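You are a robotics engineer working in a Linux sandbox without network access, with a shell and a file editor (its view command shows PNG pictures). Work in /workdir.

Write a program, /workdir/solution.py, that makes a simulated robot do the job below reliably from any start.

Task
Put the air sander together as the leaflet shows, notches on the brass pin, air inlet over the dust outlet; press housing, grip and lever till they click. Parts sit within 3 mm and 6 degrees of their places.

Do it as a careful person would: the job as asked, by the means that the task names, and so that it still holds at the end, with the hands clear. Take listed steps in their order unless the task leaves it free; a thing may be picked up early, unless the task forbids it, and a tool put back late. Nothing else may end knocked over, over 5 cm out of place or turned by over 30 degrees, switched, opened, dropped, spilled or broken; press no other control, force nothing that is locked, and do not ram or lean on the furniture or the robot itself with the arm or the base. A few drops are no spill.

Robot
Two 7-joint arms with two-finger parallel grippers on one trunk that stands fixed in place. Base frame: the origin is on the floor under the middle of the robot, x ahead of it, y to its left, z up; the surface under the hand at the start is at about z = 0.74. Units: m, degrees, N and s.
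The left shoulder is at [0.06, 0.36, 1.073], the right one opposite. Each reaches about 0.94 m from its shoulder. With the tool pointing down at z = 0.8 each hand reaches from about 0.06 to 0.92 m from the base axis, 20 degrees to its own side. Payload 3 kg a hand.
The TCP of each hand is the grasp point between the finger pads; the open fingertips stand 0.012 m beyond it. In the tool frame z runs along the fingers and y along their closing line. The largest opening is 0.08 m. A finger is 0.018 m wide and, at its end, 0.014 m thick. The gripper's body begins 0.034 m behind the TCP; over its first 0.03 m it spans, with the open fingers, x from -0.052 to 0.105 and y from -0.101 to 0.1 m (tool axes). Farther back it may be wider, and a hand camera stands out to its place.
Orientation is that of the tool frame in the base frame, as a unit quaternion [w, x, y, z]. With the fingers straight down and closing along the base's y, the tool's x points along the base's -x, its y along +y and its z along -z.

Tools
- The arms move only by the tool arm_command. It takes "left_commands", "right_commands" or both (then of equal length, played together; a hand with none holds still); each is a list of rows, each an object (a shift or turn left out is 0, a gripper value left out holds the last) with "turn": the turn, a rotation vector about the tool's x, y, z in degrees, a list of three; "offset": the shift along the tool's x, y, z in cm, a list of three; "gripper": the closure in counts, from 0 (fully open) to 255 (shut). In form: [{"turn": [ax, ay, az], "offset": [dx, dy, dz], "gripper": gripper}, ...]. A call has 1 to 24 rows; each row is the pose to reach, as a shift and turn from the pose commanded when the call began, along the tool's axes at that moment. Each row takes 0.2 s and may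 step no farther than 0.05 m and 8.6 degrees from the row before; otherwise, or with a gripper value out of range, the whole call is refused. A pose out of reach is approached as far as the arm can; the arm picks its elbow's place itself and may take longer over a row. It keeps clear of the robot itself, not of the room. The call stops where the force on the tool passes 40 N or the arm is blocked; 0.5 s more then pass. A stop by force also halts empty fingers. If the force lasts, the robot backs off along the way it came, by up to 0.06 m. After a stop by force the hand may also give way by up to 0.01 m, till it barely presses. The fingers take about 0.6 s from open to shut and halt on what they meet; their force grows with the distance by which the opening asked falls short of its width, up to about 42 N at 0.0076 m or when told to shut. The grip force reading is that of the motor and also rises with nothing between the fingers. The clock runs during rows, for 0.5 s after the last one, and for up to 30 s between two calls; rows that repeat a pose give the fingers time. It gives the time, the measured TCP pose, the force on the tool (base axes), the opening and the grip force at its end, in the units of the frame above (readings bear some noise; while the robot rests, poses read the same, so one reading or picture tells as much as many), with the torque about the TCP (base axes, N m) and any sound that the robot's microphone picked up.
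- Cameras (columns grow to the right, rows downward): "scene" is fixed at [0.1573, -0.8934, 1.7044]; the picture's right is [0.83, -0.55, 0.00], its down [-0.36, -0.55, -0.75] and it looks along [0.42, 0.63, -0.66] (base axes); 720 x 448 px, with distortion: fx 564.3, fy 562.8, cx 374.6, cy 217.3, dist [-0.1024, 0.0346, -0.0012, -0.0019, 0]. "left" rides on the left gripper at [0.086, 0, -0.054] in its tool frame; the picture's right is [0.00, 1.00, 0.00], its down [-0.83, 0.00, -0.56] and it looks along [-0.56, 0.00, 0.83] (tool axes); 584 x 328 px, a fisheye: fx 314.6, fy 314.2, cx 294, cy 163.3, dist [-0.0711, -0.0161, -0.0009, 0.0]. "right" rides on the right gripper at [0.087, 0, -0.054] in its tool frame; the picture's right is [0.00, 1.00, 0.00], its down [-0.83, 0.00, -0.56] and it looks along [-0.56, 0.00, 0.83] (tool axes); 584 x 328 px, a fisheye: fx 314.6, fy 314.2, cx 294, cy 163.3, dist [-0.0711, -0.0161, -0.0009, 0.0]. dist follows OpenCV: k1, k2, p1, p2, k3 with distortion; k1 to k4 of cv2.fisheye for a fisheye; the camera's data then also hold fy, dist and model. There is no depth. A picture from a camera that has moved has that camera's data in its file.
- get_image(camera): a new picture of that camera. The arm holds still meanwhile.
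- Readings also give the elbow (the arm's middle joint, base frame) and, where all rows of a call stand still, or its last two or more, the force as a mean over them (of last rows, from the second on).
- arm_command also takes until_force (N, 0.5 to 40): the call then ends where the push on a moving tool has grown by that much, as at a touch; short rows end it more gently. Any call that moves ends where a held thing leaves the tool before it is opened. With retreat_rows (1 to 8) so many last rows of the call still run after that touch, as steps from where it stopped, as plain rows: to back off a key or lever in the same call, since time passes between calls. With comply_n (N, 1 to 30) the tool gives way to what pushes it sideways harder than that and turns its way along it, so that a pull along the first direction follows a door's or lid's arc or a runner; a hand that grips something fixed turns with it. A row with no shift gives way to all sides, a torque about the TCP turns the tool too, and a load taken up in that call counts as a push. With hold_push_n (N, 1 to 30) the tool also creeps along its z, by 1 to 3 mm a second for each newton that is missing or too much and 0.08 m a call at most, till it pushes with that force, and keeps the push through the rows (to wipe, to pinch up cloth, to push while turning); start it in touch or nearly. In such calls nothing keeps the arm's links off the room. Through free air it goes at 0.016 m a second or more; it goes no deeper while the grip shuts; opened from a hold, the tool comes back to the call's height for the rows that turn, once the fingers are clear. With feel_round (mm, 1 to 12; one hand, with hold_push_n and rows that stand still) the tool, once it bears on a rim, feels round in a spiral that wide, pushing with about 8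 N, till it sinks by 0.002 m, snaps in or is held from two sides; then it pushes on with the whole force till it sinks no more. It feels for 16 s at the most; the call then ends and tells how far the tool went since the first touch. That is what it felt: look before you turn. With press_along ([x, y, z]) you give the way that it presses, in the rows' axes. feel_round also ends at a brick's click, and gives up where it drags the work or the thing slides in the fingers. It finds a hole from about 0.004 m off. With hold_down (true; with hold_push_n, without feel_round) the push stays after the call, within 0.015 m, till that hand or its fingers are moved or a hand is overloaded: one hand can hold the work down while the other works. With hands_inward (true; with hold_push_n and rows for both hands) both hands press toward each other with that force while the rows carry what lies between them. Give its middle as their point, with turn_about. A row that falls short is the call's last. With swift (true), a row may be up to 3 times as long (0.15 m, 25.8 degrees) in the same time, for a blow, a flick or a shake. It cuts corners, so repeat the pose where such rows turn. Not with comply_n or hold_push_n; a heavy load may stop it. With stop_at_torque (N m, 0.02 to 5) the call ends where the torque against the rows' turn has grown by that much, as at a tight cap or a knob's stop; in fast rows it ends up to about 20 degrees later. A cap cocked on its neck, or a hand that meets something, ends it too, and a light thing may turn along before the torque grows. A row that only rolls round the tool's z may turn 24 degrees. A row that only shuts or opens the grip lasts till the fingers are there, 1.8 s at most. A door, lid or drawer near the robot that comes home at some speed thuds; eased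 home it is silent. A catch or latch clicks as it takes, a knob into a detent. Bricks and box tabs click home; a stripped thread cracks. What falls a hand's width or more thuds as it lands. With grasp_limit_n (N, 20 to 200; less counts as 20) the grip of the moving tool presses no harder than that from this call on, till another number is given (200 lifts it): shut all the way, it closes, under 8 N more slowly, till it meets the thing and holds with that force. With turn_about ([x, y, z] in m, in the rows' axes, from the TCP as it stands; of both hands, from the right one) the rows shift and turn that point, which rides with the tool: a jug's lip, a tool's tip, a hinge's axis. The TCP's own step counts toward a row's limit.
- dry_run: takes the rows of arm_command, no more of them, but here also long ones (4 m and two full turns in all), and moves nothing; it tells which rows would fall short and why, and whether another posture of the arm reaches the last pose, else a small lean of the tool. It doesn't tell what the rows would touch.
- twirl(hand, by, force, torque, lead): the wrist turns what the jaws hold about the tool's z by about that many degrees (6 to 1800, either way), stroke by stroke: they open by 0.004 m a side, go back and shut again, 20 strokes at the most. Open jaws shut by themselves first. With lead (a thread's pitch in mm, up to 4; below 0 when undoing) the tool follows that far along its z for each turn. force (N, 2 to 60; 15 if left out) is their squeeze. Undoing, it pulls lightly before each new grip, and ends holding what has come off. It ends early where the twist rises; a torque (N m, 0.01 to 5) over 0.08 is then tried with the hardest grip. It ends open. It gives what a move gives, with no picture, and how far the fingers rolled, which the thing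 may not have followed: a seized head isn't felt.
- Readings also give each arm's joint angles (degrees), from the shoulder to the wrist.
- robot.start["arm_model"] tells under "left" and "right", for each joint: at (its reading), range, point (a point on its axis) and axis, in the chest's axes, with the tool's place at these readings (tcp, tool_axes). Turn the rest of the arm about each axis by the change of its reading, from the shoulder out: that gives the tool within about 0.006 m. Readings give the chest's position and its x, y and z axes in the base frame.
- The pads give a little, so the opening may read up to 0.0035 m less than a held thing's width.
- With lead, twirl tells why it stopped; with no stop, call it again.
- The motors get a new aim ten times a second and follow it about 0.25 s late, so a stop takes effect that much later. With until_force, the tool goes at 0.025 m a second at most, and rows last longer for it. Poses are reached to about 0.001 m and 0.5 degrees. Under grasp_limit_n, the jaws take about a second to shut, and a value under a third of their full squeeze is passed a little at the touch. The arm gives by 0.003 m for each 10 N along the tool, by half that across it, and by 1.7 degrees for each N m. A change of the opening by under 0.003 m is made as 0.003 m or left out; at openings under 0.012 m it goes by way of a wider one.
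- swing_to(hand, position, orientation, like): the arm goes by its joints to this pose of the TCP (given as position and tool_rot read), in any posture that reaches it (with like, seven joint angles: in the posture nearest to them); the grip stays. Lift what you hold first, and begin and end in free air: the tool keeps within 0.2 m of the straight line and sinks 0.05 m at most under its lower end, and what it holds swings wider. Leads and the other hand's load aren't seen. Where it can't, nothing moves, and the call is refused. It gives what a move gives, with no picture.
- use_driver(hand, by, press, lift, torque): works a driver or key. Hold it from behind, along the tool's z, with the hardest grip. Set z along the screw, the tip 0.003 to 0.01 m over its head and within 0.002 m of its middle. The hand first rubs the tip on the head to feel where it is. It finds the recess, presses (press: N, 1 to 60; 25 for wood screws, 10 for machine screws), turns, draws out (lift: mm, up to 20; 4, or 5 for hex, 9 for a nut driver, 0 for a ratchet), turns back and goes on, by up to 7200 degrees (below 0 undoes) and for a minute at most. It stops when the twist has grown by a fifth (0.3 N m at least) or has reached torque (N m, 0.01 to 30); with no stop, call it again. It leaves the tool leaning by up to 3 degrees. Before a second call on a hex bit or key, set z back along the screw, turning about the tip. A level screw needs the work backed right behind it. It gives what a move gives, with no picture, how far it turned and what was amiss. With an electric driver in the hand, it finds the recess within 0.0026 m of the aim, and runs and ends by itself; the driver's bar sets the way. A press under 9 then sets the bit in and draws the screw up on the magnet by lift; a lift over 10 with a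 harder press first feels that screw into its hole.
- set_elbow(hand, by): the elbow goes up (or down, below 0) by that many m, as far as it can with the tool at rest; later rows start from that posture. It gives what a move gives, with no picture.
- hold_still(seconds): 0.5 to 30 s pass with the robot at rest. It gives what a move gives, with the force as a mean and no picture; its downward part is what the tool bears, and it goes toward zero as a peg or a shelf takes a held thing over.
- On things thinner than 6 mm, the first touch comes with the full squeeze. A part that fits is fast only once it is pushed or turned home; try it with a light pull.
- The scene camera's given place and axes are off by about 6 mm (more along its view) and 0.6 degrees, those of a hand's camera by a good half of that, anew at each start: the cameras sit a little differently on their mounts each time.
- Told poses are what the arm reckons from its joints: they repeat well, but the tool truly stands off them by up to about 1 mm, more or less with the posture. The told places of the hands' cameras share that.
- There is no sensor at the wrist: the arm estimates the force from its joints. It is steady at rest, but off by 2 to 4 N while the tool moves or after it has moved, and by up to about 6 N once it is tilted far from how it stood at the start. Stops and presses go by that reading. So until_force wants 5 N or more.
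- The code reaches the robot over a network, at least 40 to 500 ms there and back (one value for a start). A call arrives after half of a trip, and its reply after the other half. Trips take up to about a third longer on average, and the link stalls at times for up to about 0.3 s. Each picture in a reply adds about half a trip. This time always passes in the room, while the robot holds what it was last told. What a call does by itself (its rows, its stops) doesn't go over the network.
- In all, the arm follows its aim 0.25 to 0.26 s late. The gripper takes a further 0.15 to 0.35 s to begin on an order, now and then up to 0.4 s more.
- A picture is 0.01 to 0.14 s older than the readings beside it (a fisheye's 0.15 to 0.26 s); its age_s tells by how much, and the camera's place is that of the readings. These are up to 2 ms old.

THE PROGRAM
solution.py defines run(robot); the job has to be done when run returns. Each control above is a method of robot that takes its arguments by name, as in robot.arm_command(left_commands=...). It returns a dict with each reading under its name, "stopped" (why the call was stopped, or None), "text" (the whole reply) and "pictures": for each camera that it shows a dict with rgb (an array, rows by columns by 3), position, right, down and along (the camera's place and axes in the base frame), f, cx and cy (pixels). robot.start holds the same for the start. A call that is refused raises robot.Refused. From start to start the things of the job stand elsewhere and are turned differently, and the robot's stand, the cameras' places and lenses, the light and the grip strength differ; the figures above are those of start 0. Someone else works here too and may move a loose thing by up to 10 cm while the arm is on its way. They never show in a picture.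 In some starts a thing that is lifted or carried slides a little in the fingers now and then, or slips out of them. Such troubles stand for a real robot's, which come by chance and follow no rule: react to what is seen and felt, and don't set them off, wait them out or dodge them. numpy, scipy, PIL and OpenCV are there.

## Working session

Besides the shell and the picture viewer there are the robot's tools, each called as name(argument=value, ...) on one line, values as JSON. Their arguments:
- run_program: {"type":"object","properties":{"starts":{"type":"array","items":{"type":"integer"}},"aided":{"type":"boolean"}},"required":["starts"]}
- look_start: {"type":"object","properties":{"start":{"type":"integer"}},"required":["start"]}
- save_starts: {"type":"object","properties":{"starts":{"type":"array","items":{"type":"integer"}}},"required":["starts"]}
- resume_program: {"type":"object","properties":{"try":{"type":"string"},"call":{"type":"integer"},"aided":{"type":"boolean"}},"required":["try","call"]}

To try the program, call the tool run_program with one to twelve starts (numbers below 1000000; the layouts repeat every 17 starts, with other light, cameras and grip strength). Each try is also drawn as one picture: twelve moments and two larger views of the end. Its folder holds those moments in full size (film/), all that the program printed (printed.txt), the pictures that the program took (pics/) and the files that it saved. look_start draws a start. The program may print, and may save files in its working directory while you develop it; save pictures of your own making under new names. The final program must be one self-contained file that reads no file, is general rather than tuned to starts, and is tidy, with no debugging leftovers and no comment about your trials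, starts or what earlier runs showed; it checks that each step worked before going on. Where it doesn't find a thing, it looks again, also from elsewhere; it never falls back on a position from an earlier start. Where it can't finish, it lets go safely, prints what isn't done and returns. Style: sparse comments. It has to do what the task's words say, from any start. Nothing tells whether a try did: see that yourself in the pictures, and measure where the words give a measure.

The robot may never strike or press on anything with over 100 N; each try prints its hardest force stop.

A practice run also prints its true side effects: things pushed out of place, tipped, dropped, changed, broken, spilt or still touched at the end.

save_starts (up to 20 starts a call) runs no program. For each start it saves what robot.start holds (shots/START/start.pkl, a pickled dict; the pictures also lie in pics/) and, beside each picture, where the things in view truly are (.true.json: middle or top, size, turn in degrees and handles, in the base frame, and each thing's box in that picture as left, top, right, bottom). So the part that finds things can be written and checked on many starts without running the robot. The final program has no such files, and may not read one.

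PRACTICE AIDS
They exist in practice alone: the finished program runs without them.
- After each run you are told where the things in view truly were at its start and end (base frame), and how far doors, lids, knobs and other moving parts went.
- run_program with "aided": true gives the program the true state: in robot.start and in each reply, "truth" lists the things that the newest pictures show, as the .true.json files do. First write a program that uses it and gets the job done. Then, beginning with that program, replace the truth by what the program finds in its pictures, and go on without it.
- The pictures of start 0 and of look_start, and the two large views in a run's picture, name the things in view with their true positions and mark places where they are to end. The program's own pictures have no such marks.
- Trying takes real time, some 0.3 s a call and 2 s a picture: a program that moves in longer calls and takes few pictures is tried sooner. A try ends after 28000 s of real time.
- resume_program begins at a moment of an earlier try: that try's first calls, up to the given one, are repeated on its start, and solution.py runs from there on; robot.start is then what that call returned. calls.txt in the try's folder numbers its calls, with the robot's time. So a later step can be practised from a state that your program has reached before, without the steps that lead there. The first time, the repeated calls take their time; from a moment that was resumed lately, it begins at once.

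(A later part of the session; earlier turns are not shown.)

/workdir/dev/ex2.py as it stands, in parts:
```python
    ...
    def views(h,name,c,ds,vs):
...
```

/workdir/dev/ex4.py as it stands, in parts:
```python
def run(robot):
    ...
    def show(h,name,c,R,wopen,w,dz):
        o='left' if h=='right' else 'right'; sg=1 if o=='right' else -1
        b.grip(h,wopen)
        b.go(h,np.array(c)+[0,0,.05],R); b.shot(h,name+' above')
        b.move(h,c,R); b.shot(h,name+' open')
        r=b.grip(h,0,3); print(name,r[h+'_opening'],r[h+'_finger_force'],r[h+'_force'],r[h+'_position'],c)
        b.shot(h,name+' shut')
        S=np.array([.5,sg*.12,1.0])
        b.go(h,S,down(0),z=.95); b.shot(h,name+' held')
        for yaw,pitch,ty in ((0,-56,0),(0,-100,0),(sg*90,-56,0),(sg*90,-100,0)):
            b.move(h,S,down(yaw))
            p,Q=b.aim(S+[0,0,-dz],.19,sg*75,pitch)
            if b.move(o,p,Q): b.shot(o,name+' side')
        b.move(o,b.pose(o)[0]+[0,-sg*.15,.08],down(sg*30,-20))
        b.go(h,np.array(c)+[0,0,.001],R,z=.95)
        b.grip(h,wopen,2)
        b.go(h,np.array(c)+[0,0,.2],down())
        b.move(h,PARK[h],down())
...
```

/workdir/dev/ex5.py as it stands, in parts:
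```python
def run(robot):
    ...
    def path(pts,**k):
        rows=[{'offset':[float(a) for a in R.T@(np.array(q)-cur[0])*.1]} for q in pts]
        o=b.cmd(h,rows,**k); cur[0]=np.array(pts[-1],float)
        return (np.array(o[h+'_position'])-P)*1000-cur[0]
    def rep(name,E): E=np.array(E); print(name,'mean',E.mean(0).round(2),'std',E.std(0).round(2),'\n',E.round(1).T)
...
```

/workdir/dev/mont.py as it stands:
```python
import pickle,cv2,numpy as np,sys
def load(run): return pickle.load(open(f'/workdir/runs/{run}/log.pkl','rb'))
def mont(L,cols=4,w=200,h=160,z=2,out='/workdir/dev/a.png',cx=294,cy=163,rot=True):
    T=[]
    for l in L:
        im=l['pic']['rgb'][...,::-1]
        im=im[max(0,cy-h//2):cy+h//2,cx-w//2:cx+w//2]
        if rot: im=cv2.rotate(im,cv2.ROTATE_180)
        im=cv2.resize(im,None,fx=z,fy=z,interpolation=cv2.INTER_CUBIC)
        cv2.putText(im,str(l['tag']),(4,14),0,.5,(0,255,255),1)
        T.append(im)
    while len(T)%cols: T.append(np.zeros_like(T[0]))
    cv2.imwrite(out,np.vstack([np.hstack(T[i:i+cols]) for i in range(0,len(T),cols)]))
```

```bash
cd /workdir/dev; cat > m1_geom.py <<'E'
"""Assembles the air sander in the leaflet's order, guided by the two hand cameras."""
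import math

import cv2
import numpy as np
from scipy import ndimage
from scipy.spatial.transform import Rotation

MM = 0.001
HANDS = ('left', 'right')
UP = np.array([0.0, 0.0, 1.0])


class Trouble(Exception):
    """A step did not work as planned."""


# ---------------------------------------------------------------- poses (4 x 4 matrices)

def wrap(angle, period=360.0):
    return (angle + period / 2) % period - period / 2


def frame(rotation, position=(0, 0, 0)):
    pose = np.eye(4)
    pose[:3, :3] = rotation
    pose[:3, 3] = position
    return pose


def shift(x=0.0, y=0.0, z=0.0):
    return frame(np.eye(3), (x, y, z))


def turn(yaw=0.0, pitch=0.0, roll=0.0):
    return frame(Rotation.from_euler('ZYX', [yaw, pitch, roll], degrees=True).as_matrix())


def nudge(six):
    return frame(Rotation.from_rotvec(six[3:6]).as_matrix(), six[:3])


def inverse(pose):
    return frame(pose[:3, :3].T, -pose[:3, :3].T @ pose[:3, 3])


def carry(pose, points):
    return np.asarray(points) @ pose[:3, :3].T + pose[:3, 3]


def place_of(pose):
    return pose[:3, 3].copy()


def heading(pose):
    return math.degrees(math.atan2(pose[1, 0] - pose[0, 1], pose[0, 0] + pose[1, 1]))


def lean(pose):
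    return math.degrees(math.acos(np.clip(pose[2, 2], -1, 1)))


def angle_between(a, b):
    return math.degrees(Rotation.from_matrix(a[:3, :3].T @ b[:3, :3]).magnitude())


def apart(a, b):
    return float(np.linalg.norm(a[:2, 3] - b[:2, 3]))


def unit(vectors):
    return vectors / (np.linalg.norm(vectors, axis=-1, keepdims=True) + 1e-12)


DOWN = frame(np.diag([-1.0, 1.0, -1.0]))


def ring(radius, z, count=48, x=0.0):
    """A level circle given in mm, as points in m."""
    a = np.arange(count) * 2 * np.pi / count
    return np.stack([x + radius * np.cos(a), radius * np.sin(a), np.full(count, z)], 1) * MM


def lathe(*profile):
    return np.vstack([ring(radius, z) for radius, z in profile])


def block(xs, ys, zs):
    return np.array([[x, y, z] for x in xs for y in ys for z in zs]) * MM


def pipe(radius, start, end, count=24):
    start, end = np.array(start, float), np.array(end, float)
    axis = unit(end - start)
    u = unit(np.cross([0, 1, 0], axis))
    a = np.arange(count)[:, None] * 2 * np.pi / count
    rim = radius * (np.cos(a) * u + np.sin(a) * np.cross(axis, u))
    return np.vstack([start + rim, end + rim]) * MM

E
cat > m2_view.py <<'E'

# ---------------------------------------------------------------- pictures

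MOUNT = shift(0.0865, 0, -0.054) @ turn(90, 0, -34.2)
MAT = np.array([98.0, 142.0, 114.0])


def finger_solids(opening):
    """Convex pieces of both fingers in the tool frame."""
    solids = []
    for side in (-1, 1):
        inner = opening / 2 / MM
        tip = block((-9, 9), side * (inner + np.array([0, 14])), (-8, 12))
        root = block((-11, 11), side * (inner + np.array([14, 28])), (-34,))
        solids += [tip, np.vstack([tip[0::2], root])]
    return solids


class View:
    """A hand camera's picture, colour-balanced on the bench mat."""

    def __init__(self, picture, tcp, opening, mounting):
        self.lens = picture
        self.mounting = mounting
        self.opening = opening
        axes = np.stack([picture['right'], picture['down'], picture['along']], 1)
        self.tool = frame(Rotation.from_matrix(axes).as_matrix() @ MOUNT[:3, :3].T, tcp)
        image = np.asarray(picture['rgb'], np.float32)
        r, g, b = cv2.blur(image, (5, 5))[::4, ::4].reshape(-1, 3).T
        mat = (g > 1.2 * r) & (g < 2.1 * r) & (g > 1.02 * b) & (g > 45)
        if mat.sum() > 200:
            image = image * (MAT / [np.median(c[mat]) for c in (r, g, b)]).astype(np.float32)
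        self.image = image
        self.clear = self.unhidden([carry(self.tool, s) for s in finger_solids(opening)])

    @property
    def camera(self):
        return self.tool @ MOUNT @ nudge(self.mounting)

    def pixels(self, rays):
        lens = self.lens
        radius = np.hypot(rays[..., 0], rays[..., 1]) + 1e-12
        angle = np.minimum(np.arctan2(radius, rays[..., 2]), 1.35)
        bent = angle * np.polyval([*lens['dist'][3::-1], 1.0], angle ** 2) / radius
        return np.stack([lens['f'] * bent * rays[..., 0] + lens['cx'],
                         lens['fy'] * bent * rays[..., 1] + lens['cy']], -1)

    def project(self, points):
        return self.pixels(carry(inverse(self.camera), points))

    def unhidden(self, solids, within=None):
        """Mask of the pixels that none of these convex solids covers."""
        height, width = self.image.shape[:2]
        if within is None:
            rows, columns = np.mgrid[:height, :width]
            lit = np.hypot(columns - self.lens['cx'], rows - self.lens['cy']) < 0.92 * self.lens['f']
            within = np.pad(lit[3:-3, 3:-3], 3)
        covered = np.zeros((height, width), np.uint8)
        for solid in solids:
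            hull = cv2.convexHull(np.round(self.project(solid)).astype(np.int32))
            cv2.fillConvexPoly(covered, hull, 1)
        return within & (cv2.dilate(covered, np.ones((5, 5), np.uint8)) == 0)


def sample(image, pixels, how=cv2.INTER_LINEAR):
    grid = pixels.reshape(-1, pixels.shape[-2], 2).astype(np.float32)
    values = cv2.remap(image, grid[..., 0], grid[..., 1], how)
    return values.reshape(pixels.shape[:-1] + image.shape[2:])


def in_mask(mask, pixels):
    return sample(mask.astype(np.uint8), pixels, cv2.INTER_NEAREST) > 0


# ---------------------------------------------------------------- model edges
# An edge sample is a row: point, tangent, outward direction, and a colour cue
# whose value drops from the inside of the edge to the outside.

GREY = (1.0, -2.0, 1.0)
BRIGHT = (0.3, 0.4, 0.3)
DARK = (-0.3, -0.4, -0.3)
RED = (0.7, -0.4, -0.3)
YELLOW = (0.6, 0.0, -0.6)
TEAL = (-0.6, -0.4, 1.0)
CREAM = (0.6, 0.2, 0.0)
PALE = (0.0, 0.5, 0.4)


def edge_rows(points, tangents, outward, cue):
    return np.hstack([points, *(np.broadcast_to(a, points.shape) for a in (tangents, outward, cue))])


def circle_edge(radius, z, cue, x=0.0, inward=False, count=72):
    outward = ring(1 / MM, 0, count)
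    return edge_rows(ring(radius, z, count, x), np.cross(UP, outward), -outward if inward else outward, cue)


def line_edge(start, end, outward, cue, count):
    start, end = np.array(start) * MM, np.array(end) * MM
    points = start + (np.arange(count)[:, None] + 0.5) / count * (end - start)
    return edge_rows(points, unit(end - start), np.array(outward, float), cue)


def moved(pose, edges):
    rotation = pose[:3, :3].T
    return np.hstack([carry(pose, edges[:, :3]), edges[:, 3:6] @ rotation, edges[:, 6:9] @ rotation, edges[:, 9:]])


def outline(solids, eye, cue, spacing=1.5):
    """The silhouette of a union of convex solids, seen from the eye."""
    ahead = unit(np.vstack(solids).mean(0) - eye)
    across = unit(np.cross(ahead, [0.3, 0.5, 0.1]))
    axes = np.stack([across, np.cross(ahead, across)], 1)

    def flat(points):
        return (points - eye) @ axes / ((points - eye) @ ahead)[:, None]

    hulls = []
    for solid in solids:
        corners = solid[cv2.convexHull((flat(solid) * 1000).astype(np.float32), returnPoints=False)[:, 0]]
        side = unit(np.roll(flat(corners), -1, 0) - flat(corners))
        hulls.append((corners, flat(corners), np.stack([side[:, 1], -side[:, 0]], 1)))
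    rows = []
    for index, (corners, _, normals) in enumerate(hulls):
        sides = np.roll(corners, -1, 0) - corners
        counts = np.maximum(1, np.round(np.linalg.norm(sides, axis=1) / (spacing * MM))).astype(int)
        which = np.repeat(np.arange(len(corners)), counts)
        along = np.concatenate([(np.arange(n) + 0.5) / n for n in counts])
        points = corners[which] + along[:, None] * sides[which]
        keep = np.ones(len(points), bool)
        for other, (_, flat_corners, other_normals) in enumerate(hulls):
            if other != index:
                beyond = flat(points) + 0.008 * normals[which]
                keep &= ((beyond[:, None] - flat_corners) * other_normals).sum(2).max(1) > 0
        rows.append(edge_rows(points, unit(sides[which]), normals[which] @ axes.T, cue)[keep])
    return np.vstack(rows)


# ---------------------------------------------------------------- fitting a model to pictures

def lay_over(view, shape, pose, clear):
    """The model's visible edge samples with their pixels and pixel normals."""
    to_camera = inverse(view.camera) @ pose
    edges = shape(place_of(inverse(to_camera)))
    seen = moved(to_camera, edges)
    pixels = view.pixels(seen[:, :3])
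    tangents = unit(view.pixels(seen[:, :3] + 1e-4 * seen[:, 3:6]) - pixels)
    normals = np.stack([tangents[:, 1], -tangents[:, 0]], 1)
    normals *= np.sign(((view.pixels(seen[:, :3] + 1e-4 * seen[:, 6:9]) - pixels) * normals).sum(1))[:, None]
    keep = in_mask(clear, pixels) if len(pixels) else np.zeros(0, bool)
    return edges[keep], pixels[keep], normals[keep]


def trace(view, edges, pixels, normals, reach):
    """Finds each sample's edge along its normal; gives the found pixels and their weights."""
    steps = np.arange(-reach - 3, reach + 3.1, 0.5)
    line = pixels[:, None] + steps[:, None] * normals[:, None]
    tangents = normals[:, None, ::-1] * [1, -1]
    colours = sum(sample(view.image, line + k * tangents, cv2.INTER_CUBIC) for k in (-1.2, 0, 1.2)) / 3
    drop = -2 * ndimage.gaussian_filter1d((colours * edges[:, None, 9:]).sum(2), 1.7, axis=1, order=1)
    best = 6 + (drop * (1 - 0.4 * (steps / reach) ** 2))[:, 6:-6].argmax(1)
    rows = np.arange(len(pixels))
    for _ in range(2):
        climb = (drop[rows, best + 1] > drop[rows, best]).astype(int) - (drop[rows, best - 1] > drop[rows, best])
        best = np.clip(best + climb, 2, len(steps) - 3)
    before, peak, after = (drop[rows, best + k] for k in (-1, 0, 1))
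    offset = steps[best] + 0.25 * np.clip((before - after) / np.minimum(before - 2 * peak + after, -1e-6), -2, 2)
    return pixels + offset[:, None] * normals, np.clip((peak - 1.5) / 6, 0, 1)


def solve(misses, start, sigma, weights, scale, rounds=4):
    """Robust Gauss-Newton on pixel misses, with a Gaussian pull of each parameter toward zero."""
    x = np.array(start, float)
    free = np.flatnonzero(sigma)
    pull = 1.0 / np.asarray(sigma, float)[free] ** 2
    for _ in range(rounds):
        miss = misses(x)
        slopes = np.stack([(misses(x + 1e-5 * np.eye(len(x))[k]) - miss) / 1e-5 for k in free], 1)
        weight = 0.25 * weights / (1 + (miss / scale) ** 2)
        normal = slopes.T @ (slopes * weight[:, None]) + np.diag(pull)
        x[free] -= np.linalg.solve(normal, slopes.T @ (weight * miss) + pull * x[free])
    return x


def fit(shape, pose, views, sigma, reaches=(8, 5, 3, 2, 2), hidden=(), held=False):
    """Refines a pose (in the tool frame if held); gives it and the share of its edges that are seen.

    sigma: how far it may be off along (mm) and about (degrees) its own axes; 0 fixes a value.
    """
    sigma = np.concatenate([np.array(sigma[:3]) * MM, np.radians(sigma[3:])])
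    masks = [view.unhidden(hidden, view.clear) if len(hidden) else view.clear for view in views]
    anchors = [view.tool if held else np.eye(4) for view in views]
    x = np.zeros(6)
    for reach in reaches:
        marks = []
        for view, mask, anchor in zip(views, masks, anchors):
            edges, pixels, normals = lay_over(view, shape, anchor @ pose @ nudge(x), mask)
            if len(edges):
                marks.append((view, inverse(view.camera) @ anchor @ pose, edges[:, :3], normals,
                              *trace(view, edges, pixels, normals, reach)))
        if sum(len(mark[2]) for mark in marks) < 12:
            return pose, 0.0

        def misses(x):
            return np.concatenate([((view.pixels(carry(to_camera @ nudge(x), points)) - found) * normals).sum(1)
                                   for view, to_camera, points, normals, found, _ in marks])

        weights = np.concatenate([mark[5] for mark in marks])
        x = solve(misses, x, sigma, weights, max(0.5, reach / 4))
    return pose @ nudge(x), float(np.mean((weights > 0.25) & (np.abs(misses(x)) < 1.2)))


def contrast(view, shape, pose, shifts=((0, 0, 0),), hidden=()):
    """How well the model's edges show when the pose is shifted by each of these (base axes)."""
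    mask = view.unhidden(hidden, view.clear) if len(hidden) else view.clear
    edges, _, normals = lay_over(view, shape, pose, mask)
    if len(edges) < 3:
        return np.zeros(len(shifts))
    pixels = view.project(carry(pose, edges[:, :3]) + np.asarray(shifts, float)[:, None])
    step = sample(view.image, pixels - 1.5 * normals) - sample(view.image, pixels + 1.5 * normals)
    return np.tanh((step * edges[:, 9:]).sum(2) / 25).mean(1)


def sweep(view, shape, pose, span, yaws=(0,), step=1.0, hidden=()):
    """The best of all poses within span mm of this one, turned by any of these yaws."""
    steps = np.arange(-span, span + step / 2, step) * MM
    shifts = np.array([[x, y, 0] for x in steps for y in steps])
    turned = [frame((turn(yaw) @ pose)[:3, :3], place_of(pose)) for yaw in yaws]
    scores = np.array([contrast(view, shape, candidate, shifts, hidden) for candidate in turned])
    which, where = np.unravel_index(scores.argmax(), scores.shape)
    return shift(*shifts[where]) @ turned[which]

E
cat > dv.py <<'E'
import pickle,sys,os,json
sys.path.insert(0,'/workdir/dev')
for m in ('m1_geom','m2_view','m3_parts','m4_find'):
    if os.path.exists(f'/workdir/dev/{m}.py'): exec(compile(open(f'/workdir/dev/{m}.py').read(),m+'.py','exec'))
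from scipy.optimize import least_squares
np.set_printoptions(suppress=True,linewidth=200,precision=2)
def oldcal(x):
    return np.r_[MOUNT[:3,:3].T@x[:3],x[3:6]]
def loadv(run,start):
    L=pickle.load(open(f'/workdir/runs/{run}/log.pkl','rb'));V=[]
    cal={h:oldcal(np.load(f'/workdir/dev/cal_005_start{start}_{h}.npy')) for h in HANDS}
    for l in L:
        h=l['cam']
        v=View(l['pic'],l['state'][h+'_position'],l['state'][h+'_opening'],cal[h]);v.tag=l['tag'];v.hand=h;v.state=l['state'];V.append(v)
    return V
def overlay(v,items,z=3,size=None,hidden=(),label=None,g=.75):
    pts=[];allp=[]
    mask=v.unhidden(hidden,v.clear)
    for shape,pose in items:
        e,p,n=lay_over(v,shape,pose,mask)
        if len(e):
            f,w=trace(v,e,p,n,2);pts.append((p,f,w,n));allp.append(p)
    c=(np.vstack(allp).min(0)+np.vstack(allp).max(0))/2 if allp else np.array([292,164.])
    W,H=size or (480,400)
    if z is None: z=min(5,min(W/(np.ptp(np.vstack(allp)[:,0])+24),H/(np.ptp(np.vstack(allp)[:,1])+24))) if allp else 1
    M=np.array([[-z,0,W/2+z*c[0]],[0,-z,H/2+z*c[1]]])
    im=255*(v.image.clip(0,255)/255)**g;im=im*np.where(mask,1,.6)[...,None]
    im=cv2.warpAffine(im[...,::-1].astype(np.uint8),M,(W,H),flags=cv2.INTER_CUBIC)
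    for p,f,w,n in pts:
        for a,b,ww,nn in zip(p,f,w,n):
            q=M@np.r_[a,1];ok=ww>.25 and abs((b-a)@nn)<1.2
            cv2.circle(im,(int(q[0]*16),int(q[1]*16)),18,(0,255,255) if ok else (255,0,255),-1,cv2.LINE_AA,4)
    if label: cv2.putText(im,label,(3,13),0,.45,(255,255,255),1)
    return im
def sheet(T,cols=4,out='/workdir/dev/a.png'):
    T=list(T)
    while len(T)%cols: T.append(np.zeros_like(T[0]))
    cv2.imwrite(out,np.vstack([np.hstack(T[i:i+cols]) for i in range(0,len(T),cols)]))
def show(p): 
    e=Rotation.from_matrix(p[:3,:3]).as_euler('ZYX',degrees=True)
    return f'[{p[0,3]*1e3:.2f} {p[1,3]*1e3:.2f} {p[2,3]*1e3:.2f} | {e[0]:.1f} {e[1]:.1f} {e[2]:.1f}]'
def dimfit(make,dims,groups,sig=2.,reaches=(8,5,3,3,2,2,2),psig=(5,5,.3,0,0,5)):
    """make(dims)->shape ; groups: list of (pose, views[,hidden]); joint fit of dims and poses"""
    names=list(dims);d0=np.array([dims[n] for n in names],float);d=d0.copy()
    X=np.zeros((len(groups),6));ps=np.r_[np.array(psig[:3])*MM,np.radians(psig[3:])]
    for reach in reaches:
        sh=make(dict(zip(names,d)));J=[];R=[];Wt=[]
        shs=[make(dict(zip(names,d+.05*np.eye(len(d))[k]))) for k in range(len(d))]
        for gi,g in enumerate(groups):
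            P=g[0]@nudge(X[gi])
            for v in g[1]:
                mask=v.unhidden(g[2],v.clear) if len(g)>2 else v.clear
                e,p,n=lay_over(v,sh,P,mask)
                if not len(e): continue
                f,w=trace(v,e,p,n,reach);r=((p-f)*n).sum(1);j=np.zeros((len(e),len(d)+X.size))
                for k,s2 in enumerate(shs):
                    e2,p2,n2=lay_over(v,s2,P,mask)
                    i=np.linalg.norm(p[:,None]-p2,axis=2).argmin(1)
                    j[:,k]=np.clip(((p2[i]-p)*n2[i]).sum(1)/.05,-8,8)*(np.linalg.norm(p2[i]-p,axis=1)<4)*((n2[i]*n).sum(1)>.95)
                for k in range(6):
                    j[:,len(d)+6*gi+k]=((v.project(carry(g[0]@nudge(X[gi]+1e-5*np.eye(6)[k]),e[:,:3]))-p)*n).sum(1)/1e-5
                J.append(j);R.append(r);Wt.append(w)
        J=np.vstack(J);R=np.concatenate(R);Wt=np.concatenate(Wt)
        pull=np.r_[np.full(len(d),1/sig**2),np.tile(1/np.maximum(ps,1e-9)**2,len(groups))];x=np.r_[d-d0,X.ravel()];dx=np.zeros(len(x))
        for it in range(5):
            w=Wt/(1+((R+J@dx)/max(.5,reach/4))**2)
            dx=-np.linalg.solve(J.T@(J*w[:,None])+np.diag(pull),J.T@(w*R)+pull*x)
        d+=dx[:len(d)];X+=dx[len(d):].reshape(-1,6)
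    print({n:round(float(a),2) for n,a in zip(names,d)},'med',np.median(abs(R)).round(2))
    P=[g[0]@nudge(x) for g,x in zip(groups,X)]
    for p in P: print('  ',show(p))
    return make(dict(zip(names,d))),P
E
cat > g4.py <<'E'
from dv import *
A=loadv('004_start0',0);B=loadv('006_start3',3)
def at(x,y,yaw,z=.74): return shift(x,y,z)@turn(yaw)
def mk_h(d):
    S=[lathe((d['r'],0),(d['r'],d['h'])),lathe((d['rc'],50),(d['rc'],d['hc']),(d['rt'],d['ht'])),block((25,d['ax']),(-d['ay'],d['ay']),(d['az0'],d['az1'])),block((d['sx0'],d['sx1']),(-d['sy'],d['sy']),(45,d['sz']))]
    nip=pipe(6,(60,0,39),(86,0,39))
    def f(eye):
        e=outline(S+[nip],eye,TEAL);return e[e[:,0]<(d['ax']+.5)*MM]
    return f
d=dict(r=29,h=55,rc=25,hc=63,rt=24,ht=65,ax=60,ay=11.5,az0=28,az1=50,sx0=37,sx1=58,sy=11.5,sz=68)
G=[(at(.4987,-.2146,83),A[24:28]),(at(.6716,-.039,-4),B[40:42]+B[24:25])]
sh,P=dimfit(mk_h,d,G)
T=[overlay(v,[(sh,p)],None) for p,g in zip(P,G) for v in g[1][:4]][:6]
def mk_l(d):
    def slab(z,i): return np.array([[d['x0']+i,s*(d['w0']-i),z] for s in(-1,1)]+[[d['x1']-i,s*(d['w1']-i),z] for s in(-1,1)])*MM
    S=[np.vstack([slab(d['z0'],0),slab(d['z1'],0),slab(d['z2'],d['i'])]),block((-d['px'],d['px']),(-d['py'],d['py']),(0,16))]
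    return lambda eye:outline(S,eye,RED)
d=dict(x0=-61,x1=9,w0=13,w1=10,z0=15,z1=21,z2=23,i=2,px=7,py=8)
def lev(x,y,yaw): return shift(x,y,.74)@turn(yaw)@shift(.028,0,.0017)@turn(0,-14)
G=[(lev(.832,-.37,162),A[28:32]),(lev(.614,-.205,101),B[24:26]+B[35:36])]
G=[(sweep(g[1][1],mk_l(d),g[0],6),g[1]) for g in G]
held=G[1][0]
G.append((B[26].tool,[])) 
G=G[:2]
sh,P=dimfit(mk_l,d,G,psig=(5,5,1,0,2,5))
inh=inverse(B[26].tool)@P[1]
def other(v):
    h='left' if v.hand=='right' else 'right';q=v.state[h+'_tool_rot'];return frame(Rotation.from_quat(q[1:]+q[:1]).as_matrix(),v.state[h+'_position'])
hid=[carry(other(B[28]),s) for s in finger_solids(.021)]
G.append((other(B[28])@inh,[B[28],B[29],B[27]][:2],hid))
G.append((B[26].tool@inh,[B[26]]))
sh,P=dimfit(mk_l,d,[(p,)+g[1:] for p,g in zip(P+[G[2][0],G[3][0]],G)],psig=(5,5,2,1,2,5))
T+=[overlay(v,[(sh,p)],None,hidden=g[2] if len(g)>2 else()) for p,g in zip(P,G) for v in g[1]][:10]
sheet(T)
E
time python3 g4.py
```

```text
{'r': 28.49, 'h': 52.55, 'rc': 24.3, 'hc': 62.75, 'rt': 22.95, 'ht': 64.71, 'ax': 61.89, 'ay': 13.22, 'az0': 28.28, 'az1': 47.88, 'sx0': 38.21, 'sx1': 59.98, 'sy': 11.78, 'sz': 67.9} med 0.27
   [498.64 -214.45 740.26 | 83.3 0.0 -0.0]
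   [670.90 -37.62 739.83 | -4.0 -0.0 0.0]
{'x0': -62.0, 'x1': 7.86, 'w0': 12.75, 'w1': 10.27, 'z0': 13.84, 'z1': 19.25, 'z2': 21.88, 'i': 2.6, 'px': 7.2, 'py': 7.92} med 0.35
   [805.28 -361.31 743.03 | 161.8 -13.2 0.1]
   [607.85 -174.05 741.78 | 100.7 -10.9 0.1]
{'x0': -61.83, 'x1': 7.87, 'w0': 12.71, 'w1': 10.27, 'z0': 13.45, 'z1': 19.44, 'z2': 21.91, 'i': 2.35, 'px': 7.11, 'py': 8.0} med 0.34
   [805.27 -361.41 742.88 | 161.7 -13.2 0.7]
   [607.94 -174.15 741.53 | 100.6 -10.5 -0.1]
   [512.75 -120.83 983.51 | -0.6 -0.0 0.5]
   [607.70 -173.13 742.52 | 100.7 -12.2 0.1]
real	0m6.096s
user	0m6.615s
sys	0m0.412s
```

View /workdir/dev/a.png

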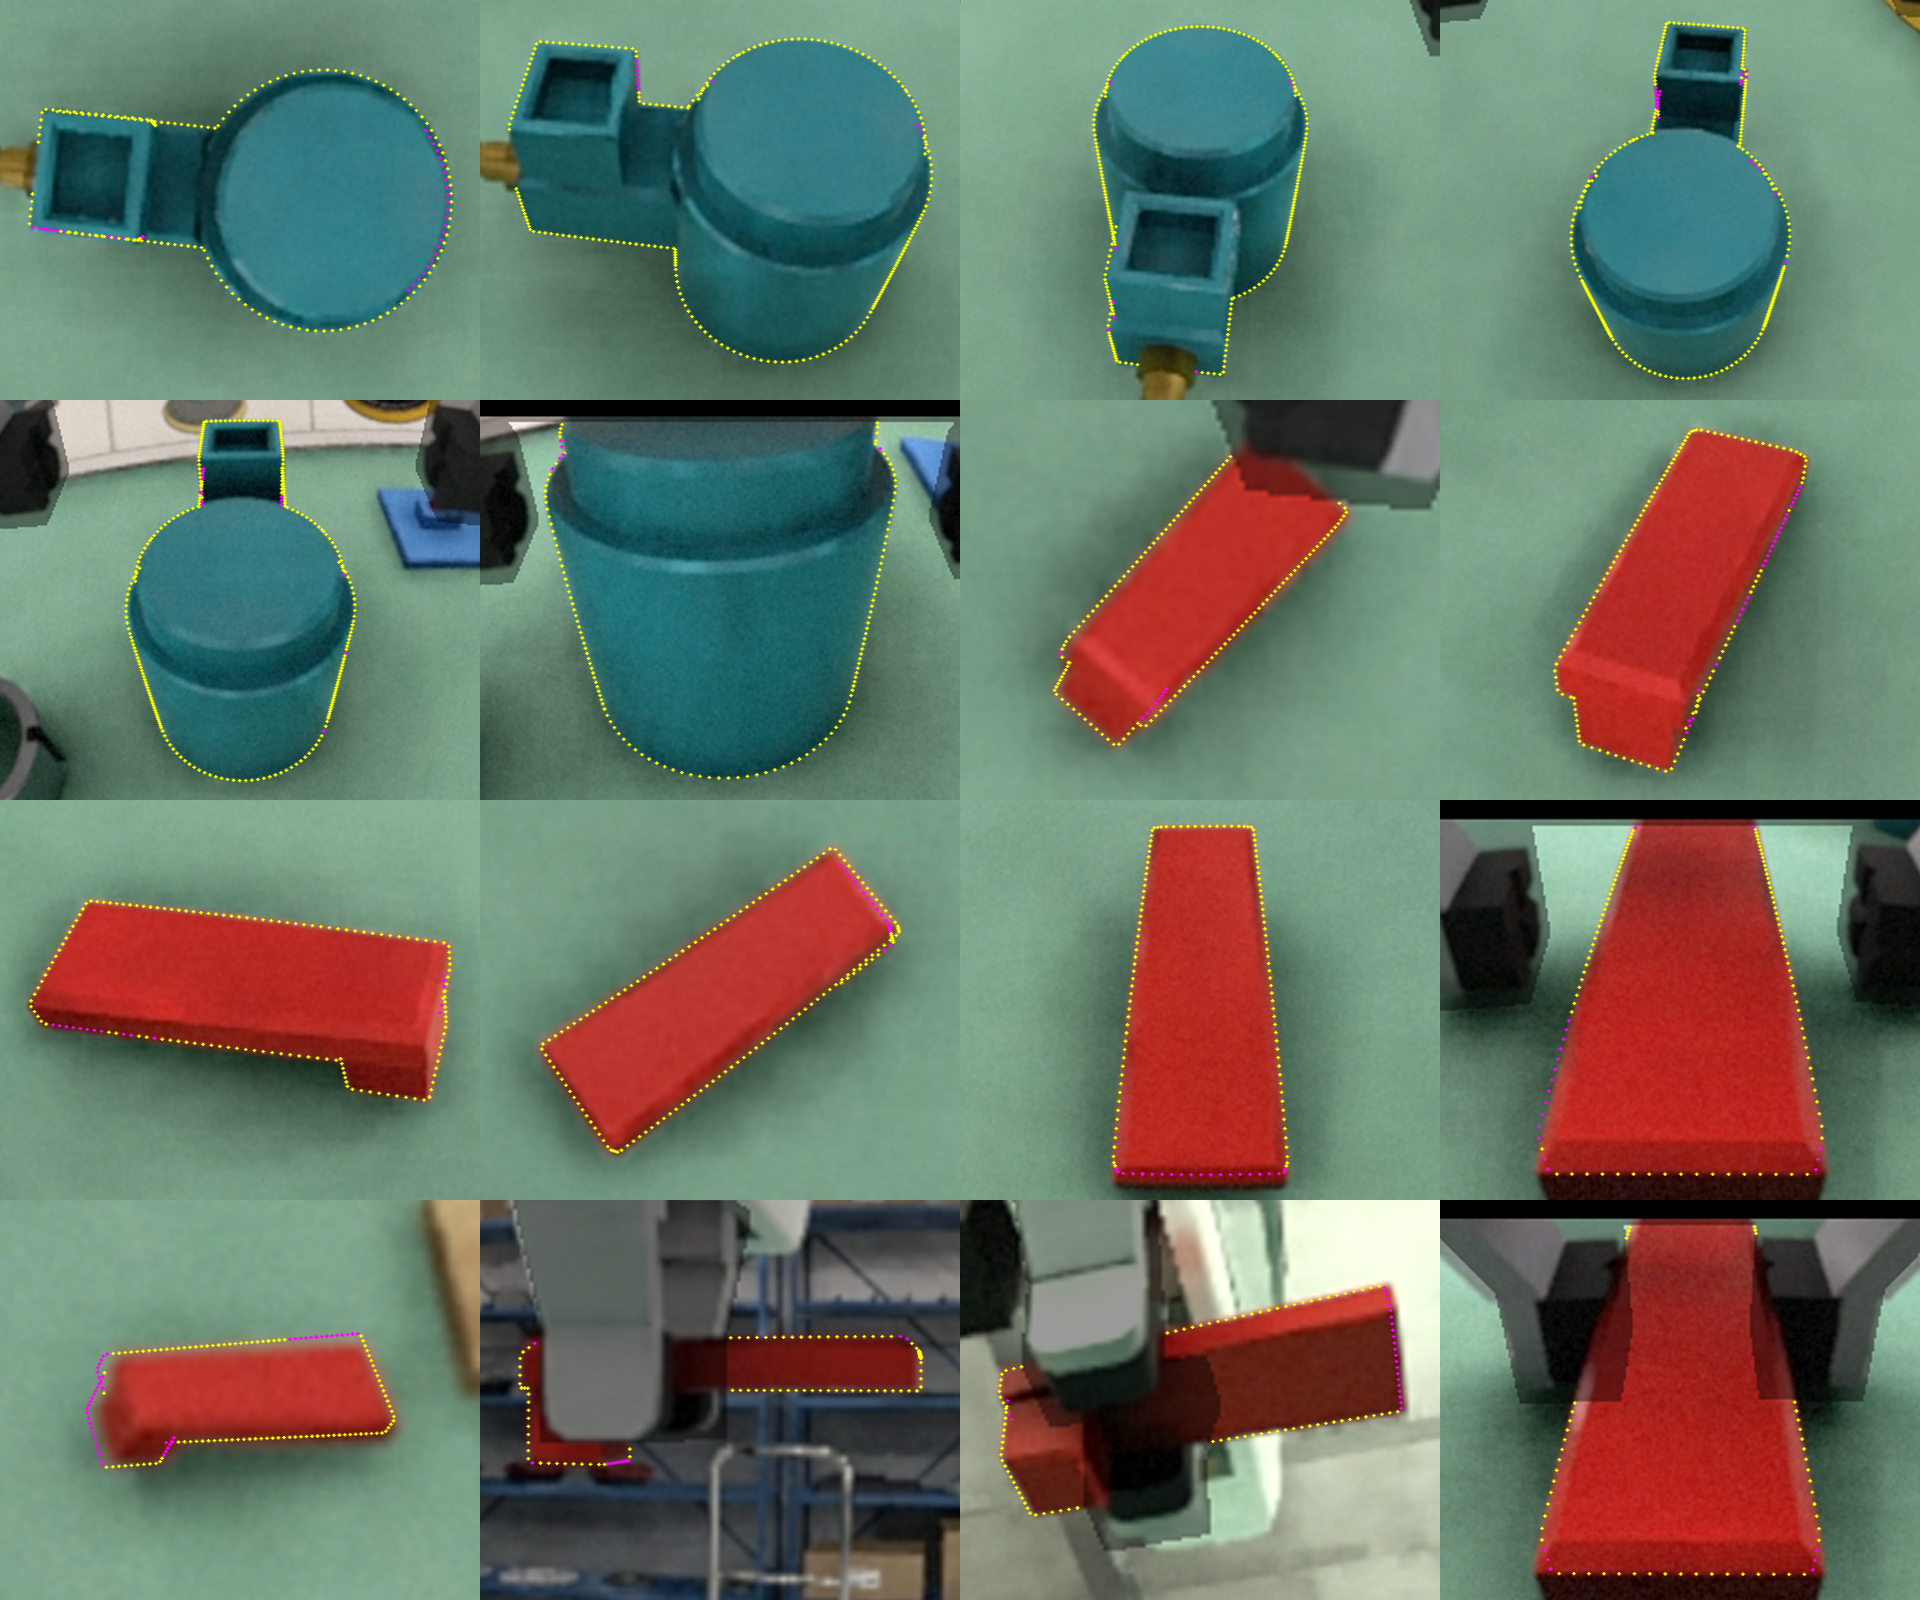

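```bash
cd /workdir/dev; python3 - <<'E'
s=open('m2_view.py').read()
a=s.index('# An edge sample is a row');b=s.index('def edge_rows')
s=s[:a]+'''# An edge sample is a row: point, tangent, outward direction, and a cue. The cue weighs
# red, green and blue so that it drops from the inside of the edge to the outside;
# its last entry is 1 where only the hue counts.

GREY = (1.0, -2.0, 1.0, 1)
RED = (0.5, -0.3, -0.2, 1)
YELLOW = (0.5, 0.0, -0.5, 1)
TEAL = (-0.7, -0.2, 0.9, 1)
BRIGHT = (0.3, 0.4, 0.3, 0)
DARK = (-0.3, -0.4, -0.3, 0)
CREAM = (0.6, 0.2, 0.0, 0)
PALE = (0.0, 0.5, 0.4, 0)


def cue_value(colours, cues):
    level = 100 / (colours.mean(-1) + 25)
    return (colours * cues[..., :3]).sum(-1) * np.where(cues[..., 3] > 0, level, 1)


'''+s[b:]
s=s.replace("""*(np.broadcast_to(a, points.shape) for a in (tangents, outward, cue))])""","""*(np.broadcast_to(a, (len(points), np.shape(a)[-1])) for a in (tangents, outward, cue))])""")
a=s.index('def trace(');b=s.index('def solve(')
s=s[:a]+'''def trace(view, edges, pixels, normals, reach):
    """Finds each sample's edge along its normal; gives the found pixels and their weights."""
    steps = np.arange(-reach - 4, reach + 4.1, 0.5)
    line = pixels[:, None] + steps[:, None] * normals[:, None]
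    tangents = normals[:, None, ::-1] * [1, -1]
    colours = sum(sample(view.image, line + k * tangents, cv2.INTER_CUBIC) for k in (-1.2, 0, 1.2)) / 3
    colours = np.maximum(colours, 0)

    def drop(values):
        return -2 * ndimage.gaussian_filter1d(values, 1.7, axis=1, order=1)

    rows = np.arange(len(pixels))
    cued = drop(cue_value(colours, edges[:, None, 9:]))
    best = 8 + (cued * (1 - 0.4 * (steps / reach) ** 2))[:, 8:-8].argmax(1)
    weights = np.clip((cued[rows, best] - 1.5) / 6, 0, 1)
    # The edge itself lies where the two sides' colours mix fastest.
    smooth = ndimage.uniform_filter1d(colours, 3, axis=1)
    mixing = drop((colours * unit(smooth[rows, best - 5] - smooth[rows, best + 5])[:, None]).sum(2))
    for _ in range(3):
        here = mixing[rows, best]
        best = best + (mixing[rows, best + 1] > here) - (mixing[rows, best - 1] > here)
    before, peak, after = (mixing[rows, best + k] for k in (-1, 0, 1))
    offset = steps[best] + 0.25 * np.clip((before - after) / np.minimum(before - 2 * peak + after, -1e-6), -2, 2)
    return pixels + offset[:, None] * normals, weights


'''+s[b:]
s=s.replace("""    step = sample(view.image, pixels - 1.5 * normals) - sample(view.image, pixels + 1.5 * normals)
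    return np.tanh((step * edges[:, 9:]).sum(2) / 25).mean(1)""","""    inside, outside = (cue_value(sample(view.image, pixels + k * normals), edges[:, 9:]) for k in (-1.5, 1.5))
    return np.tanh((inside - outside) / 25).mean(1)""")
open('m2_view.py','w').write(s)
E
sed -i 's/B\[24:26\]+B\[35:36\]/B[24:26]/; s/B\[40:42\]+B\[24:25\]/B[40:42]/' g4.py; python3 g4.py
```

```text
{'r': 28.3, 'h': 52.81, 'rc': 23.49, 'hc': 64.51, 'rt': 24.91, 'ht': 62.29, 'ax': 62.36, 'ay': 13.07, 'az0': 28.42, 'az1': 48.18, 'sx0': 38.21, 'sx1': 60.31, 'sy': 12.01, 'sz': 67.82} med 0.38
   [498.60 -214.67 739.85 | 83.3 -0.0 0.0]
   [670.67 -37.59 739.61 | -4.0 0.0 0.0]
{'x0': -62.12, 'x1': 7.72, 'w0': 12.9, 'w1': 10.14, 'z0': 12.95, 'z1': 19.44, 'z2': 22.25, 'i': 2.79, 'px': 7.14, 'py': 7.98} med 0.36
   [805.22 -361.24 742.99 | 161.7 -13.6 0.1]
   [607.50 -172.04 742.29 | 100.7 -12.1 0.1]
{'x0': -62.2, 'x1': 7.75, 'w0': 12.9, 'w1': 10.3, 'z0': 13.15, 'z1': 19.18, 'z2': 22.33, 'i': 3.17, 'px': 7.13, 'py': 8.07} med 0.33
   [805.19 -361.40 743.03 | 161.7 -13.5 0.7]
   [607.63 -172.74 741.45 | 100.7 -10.9 -0.1]
   [512.50 -120.48 983.54 | -0.7 -0.5 -0.0]
   [607.49 -172.13 742.59 | 100.7 -12.4 0.2]
```

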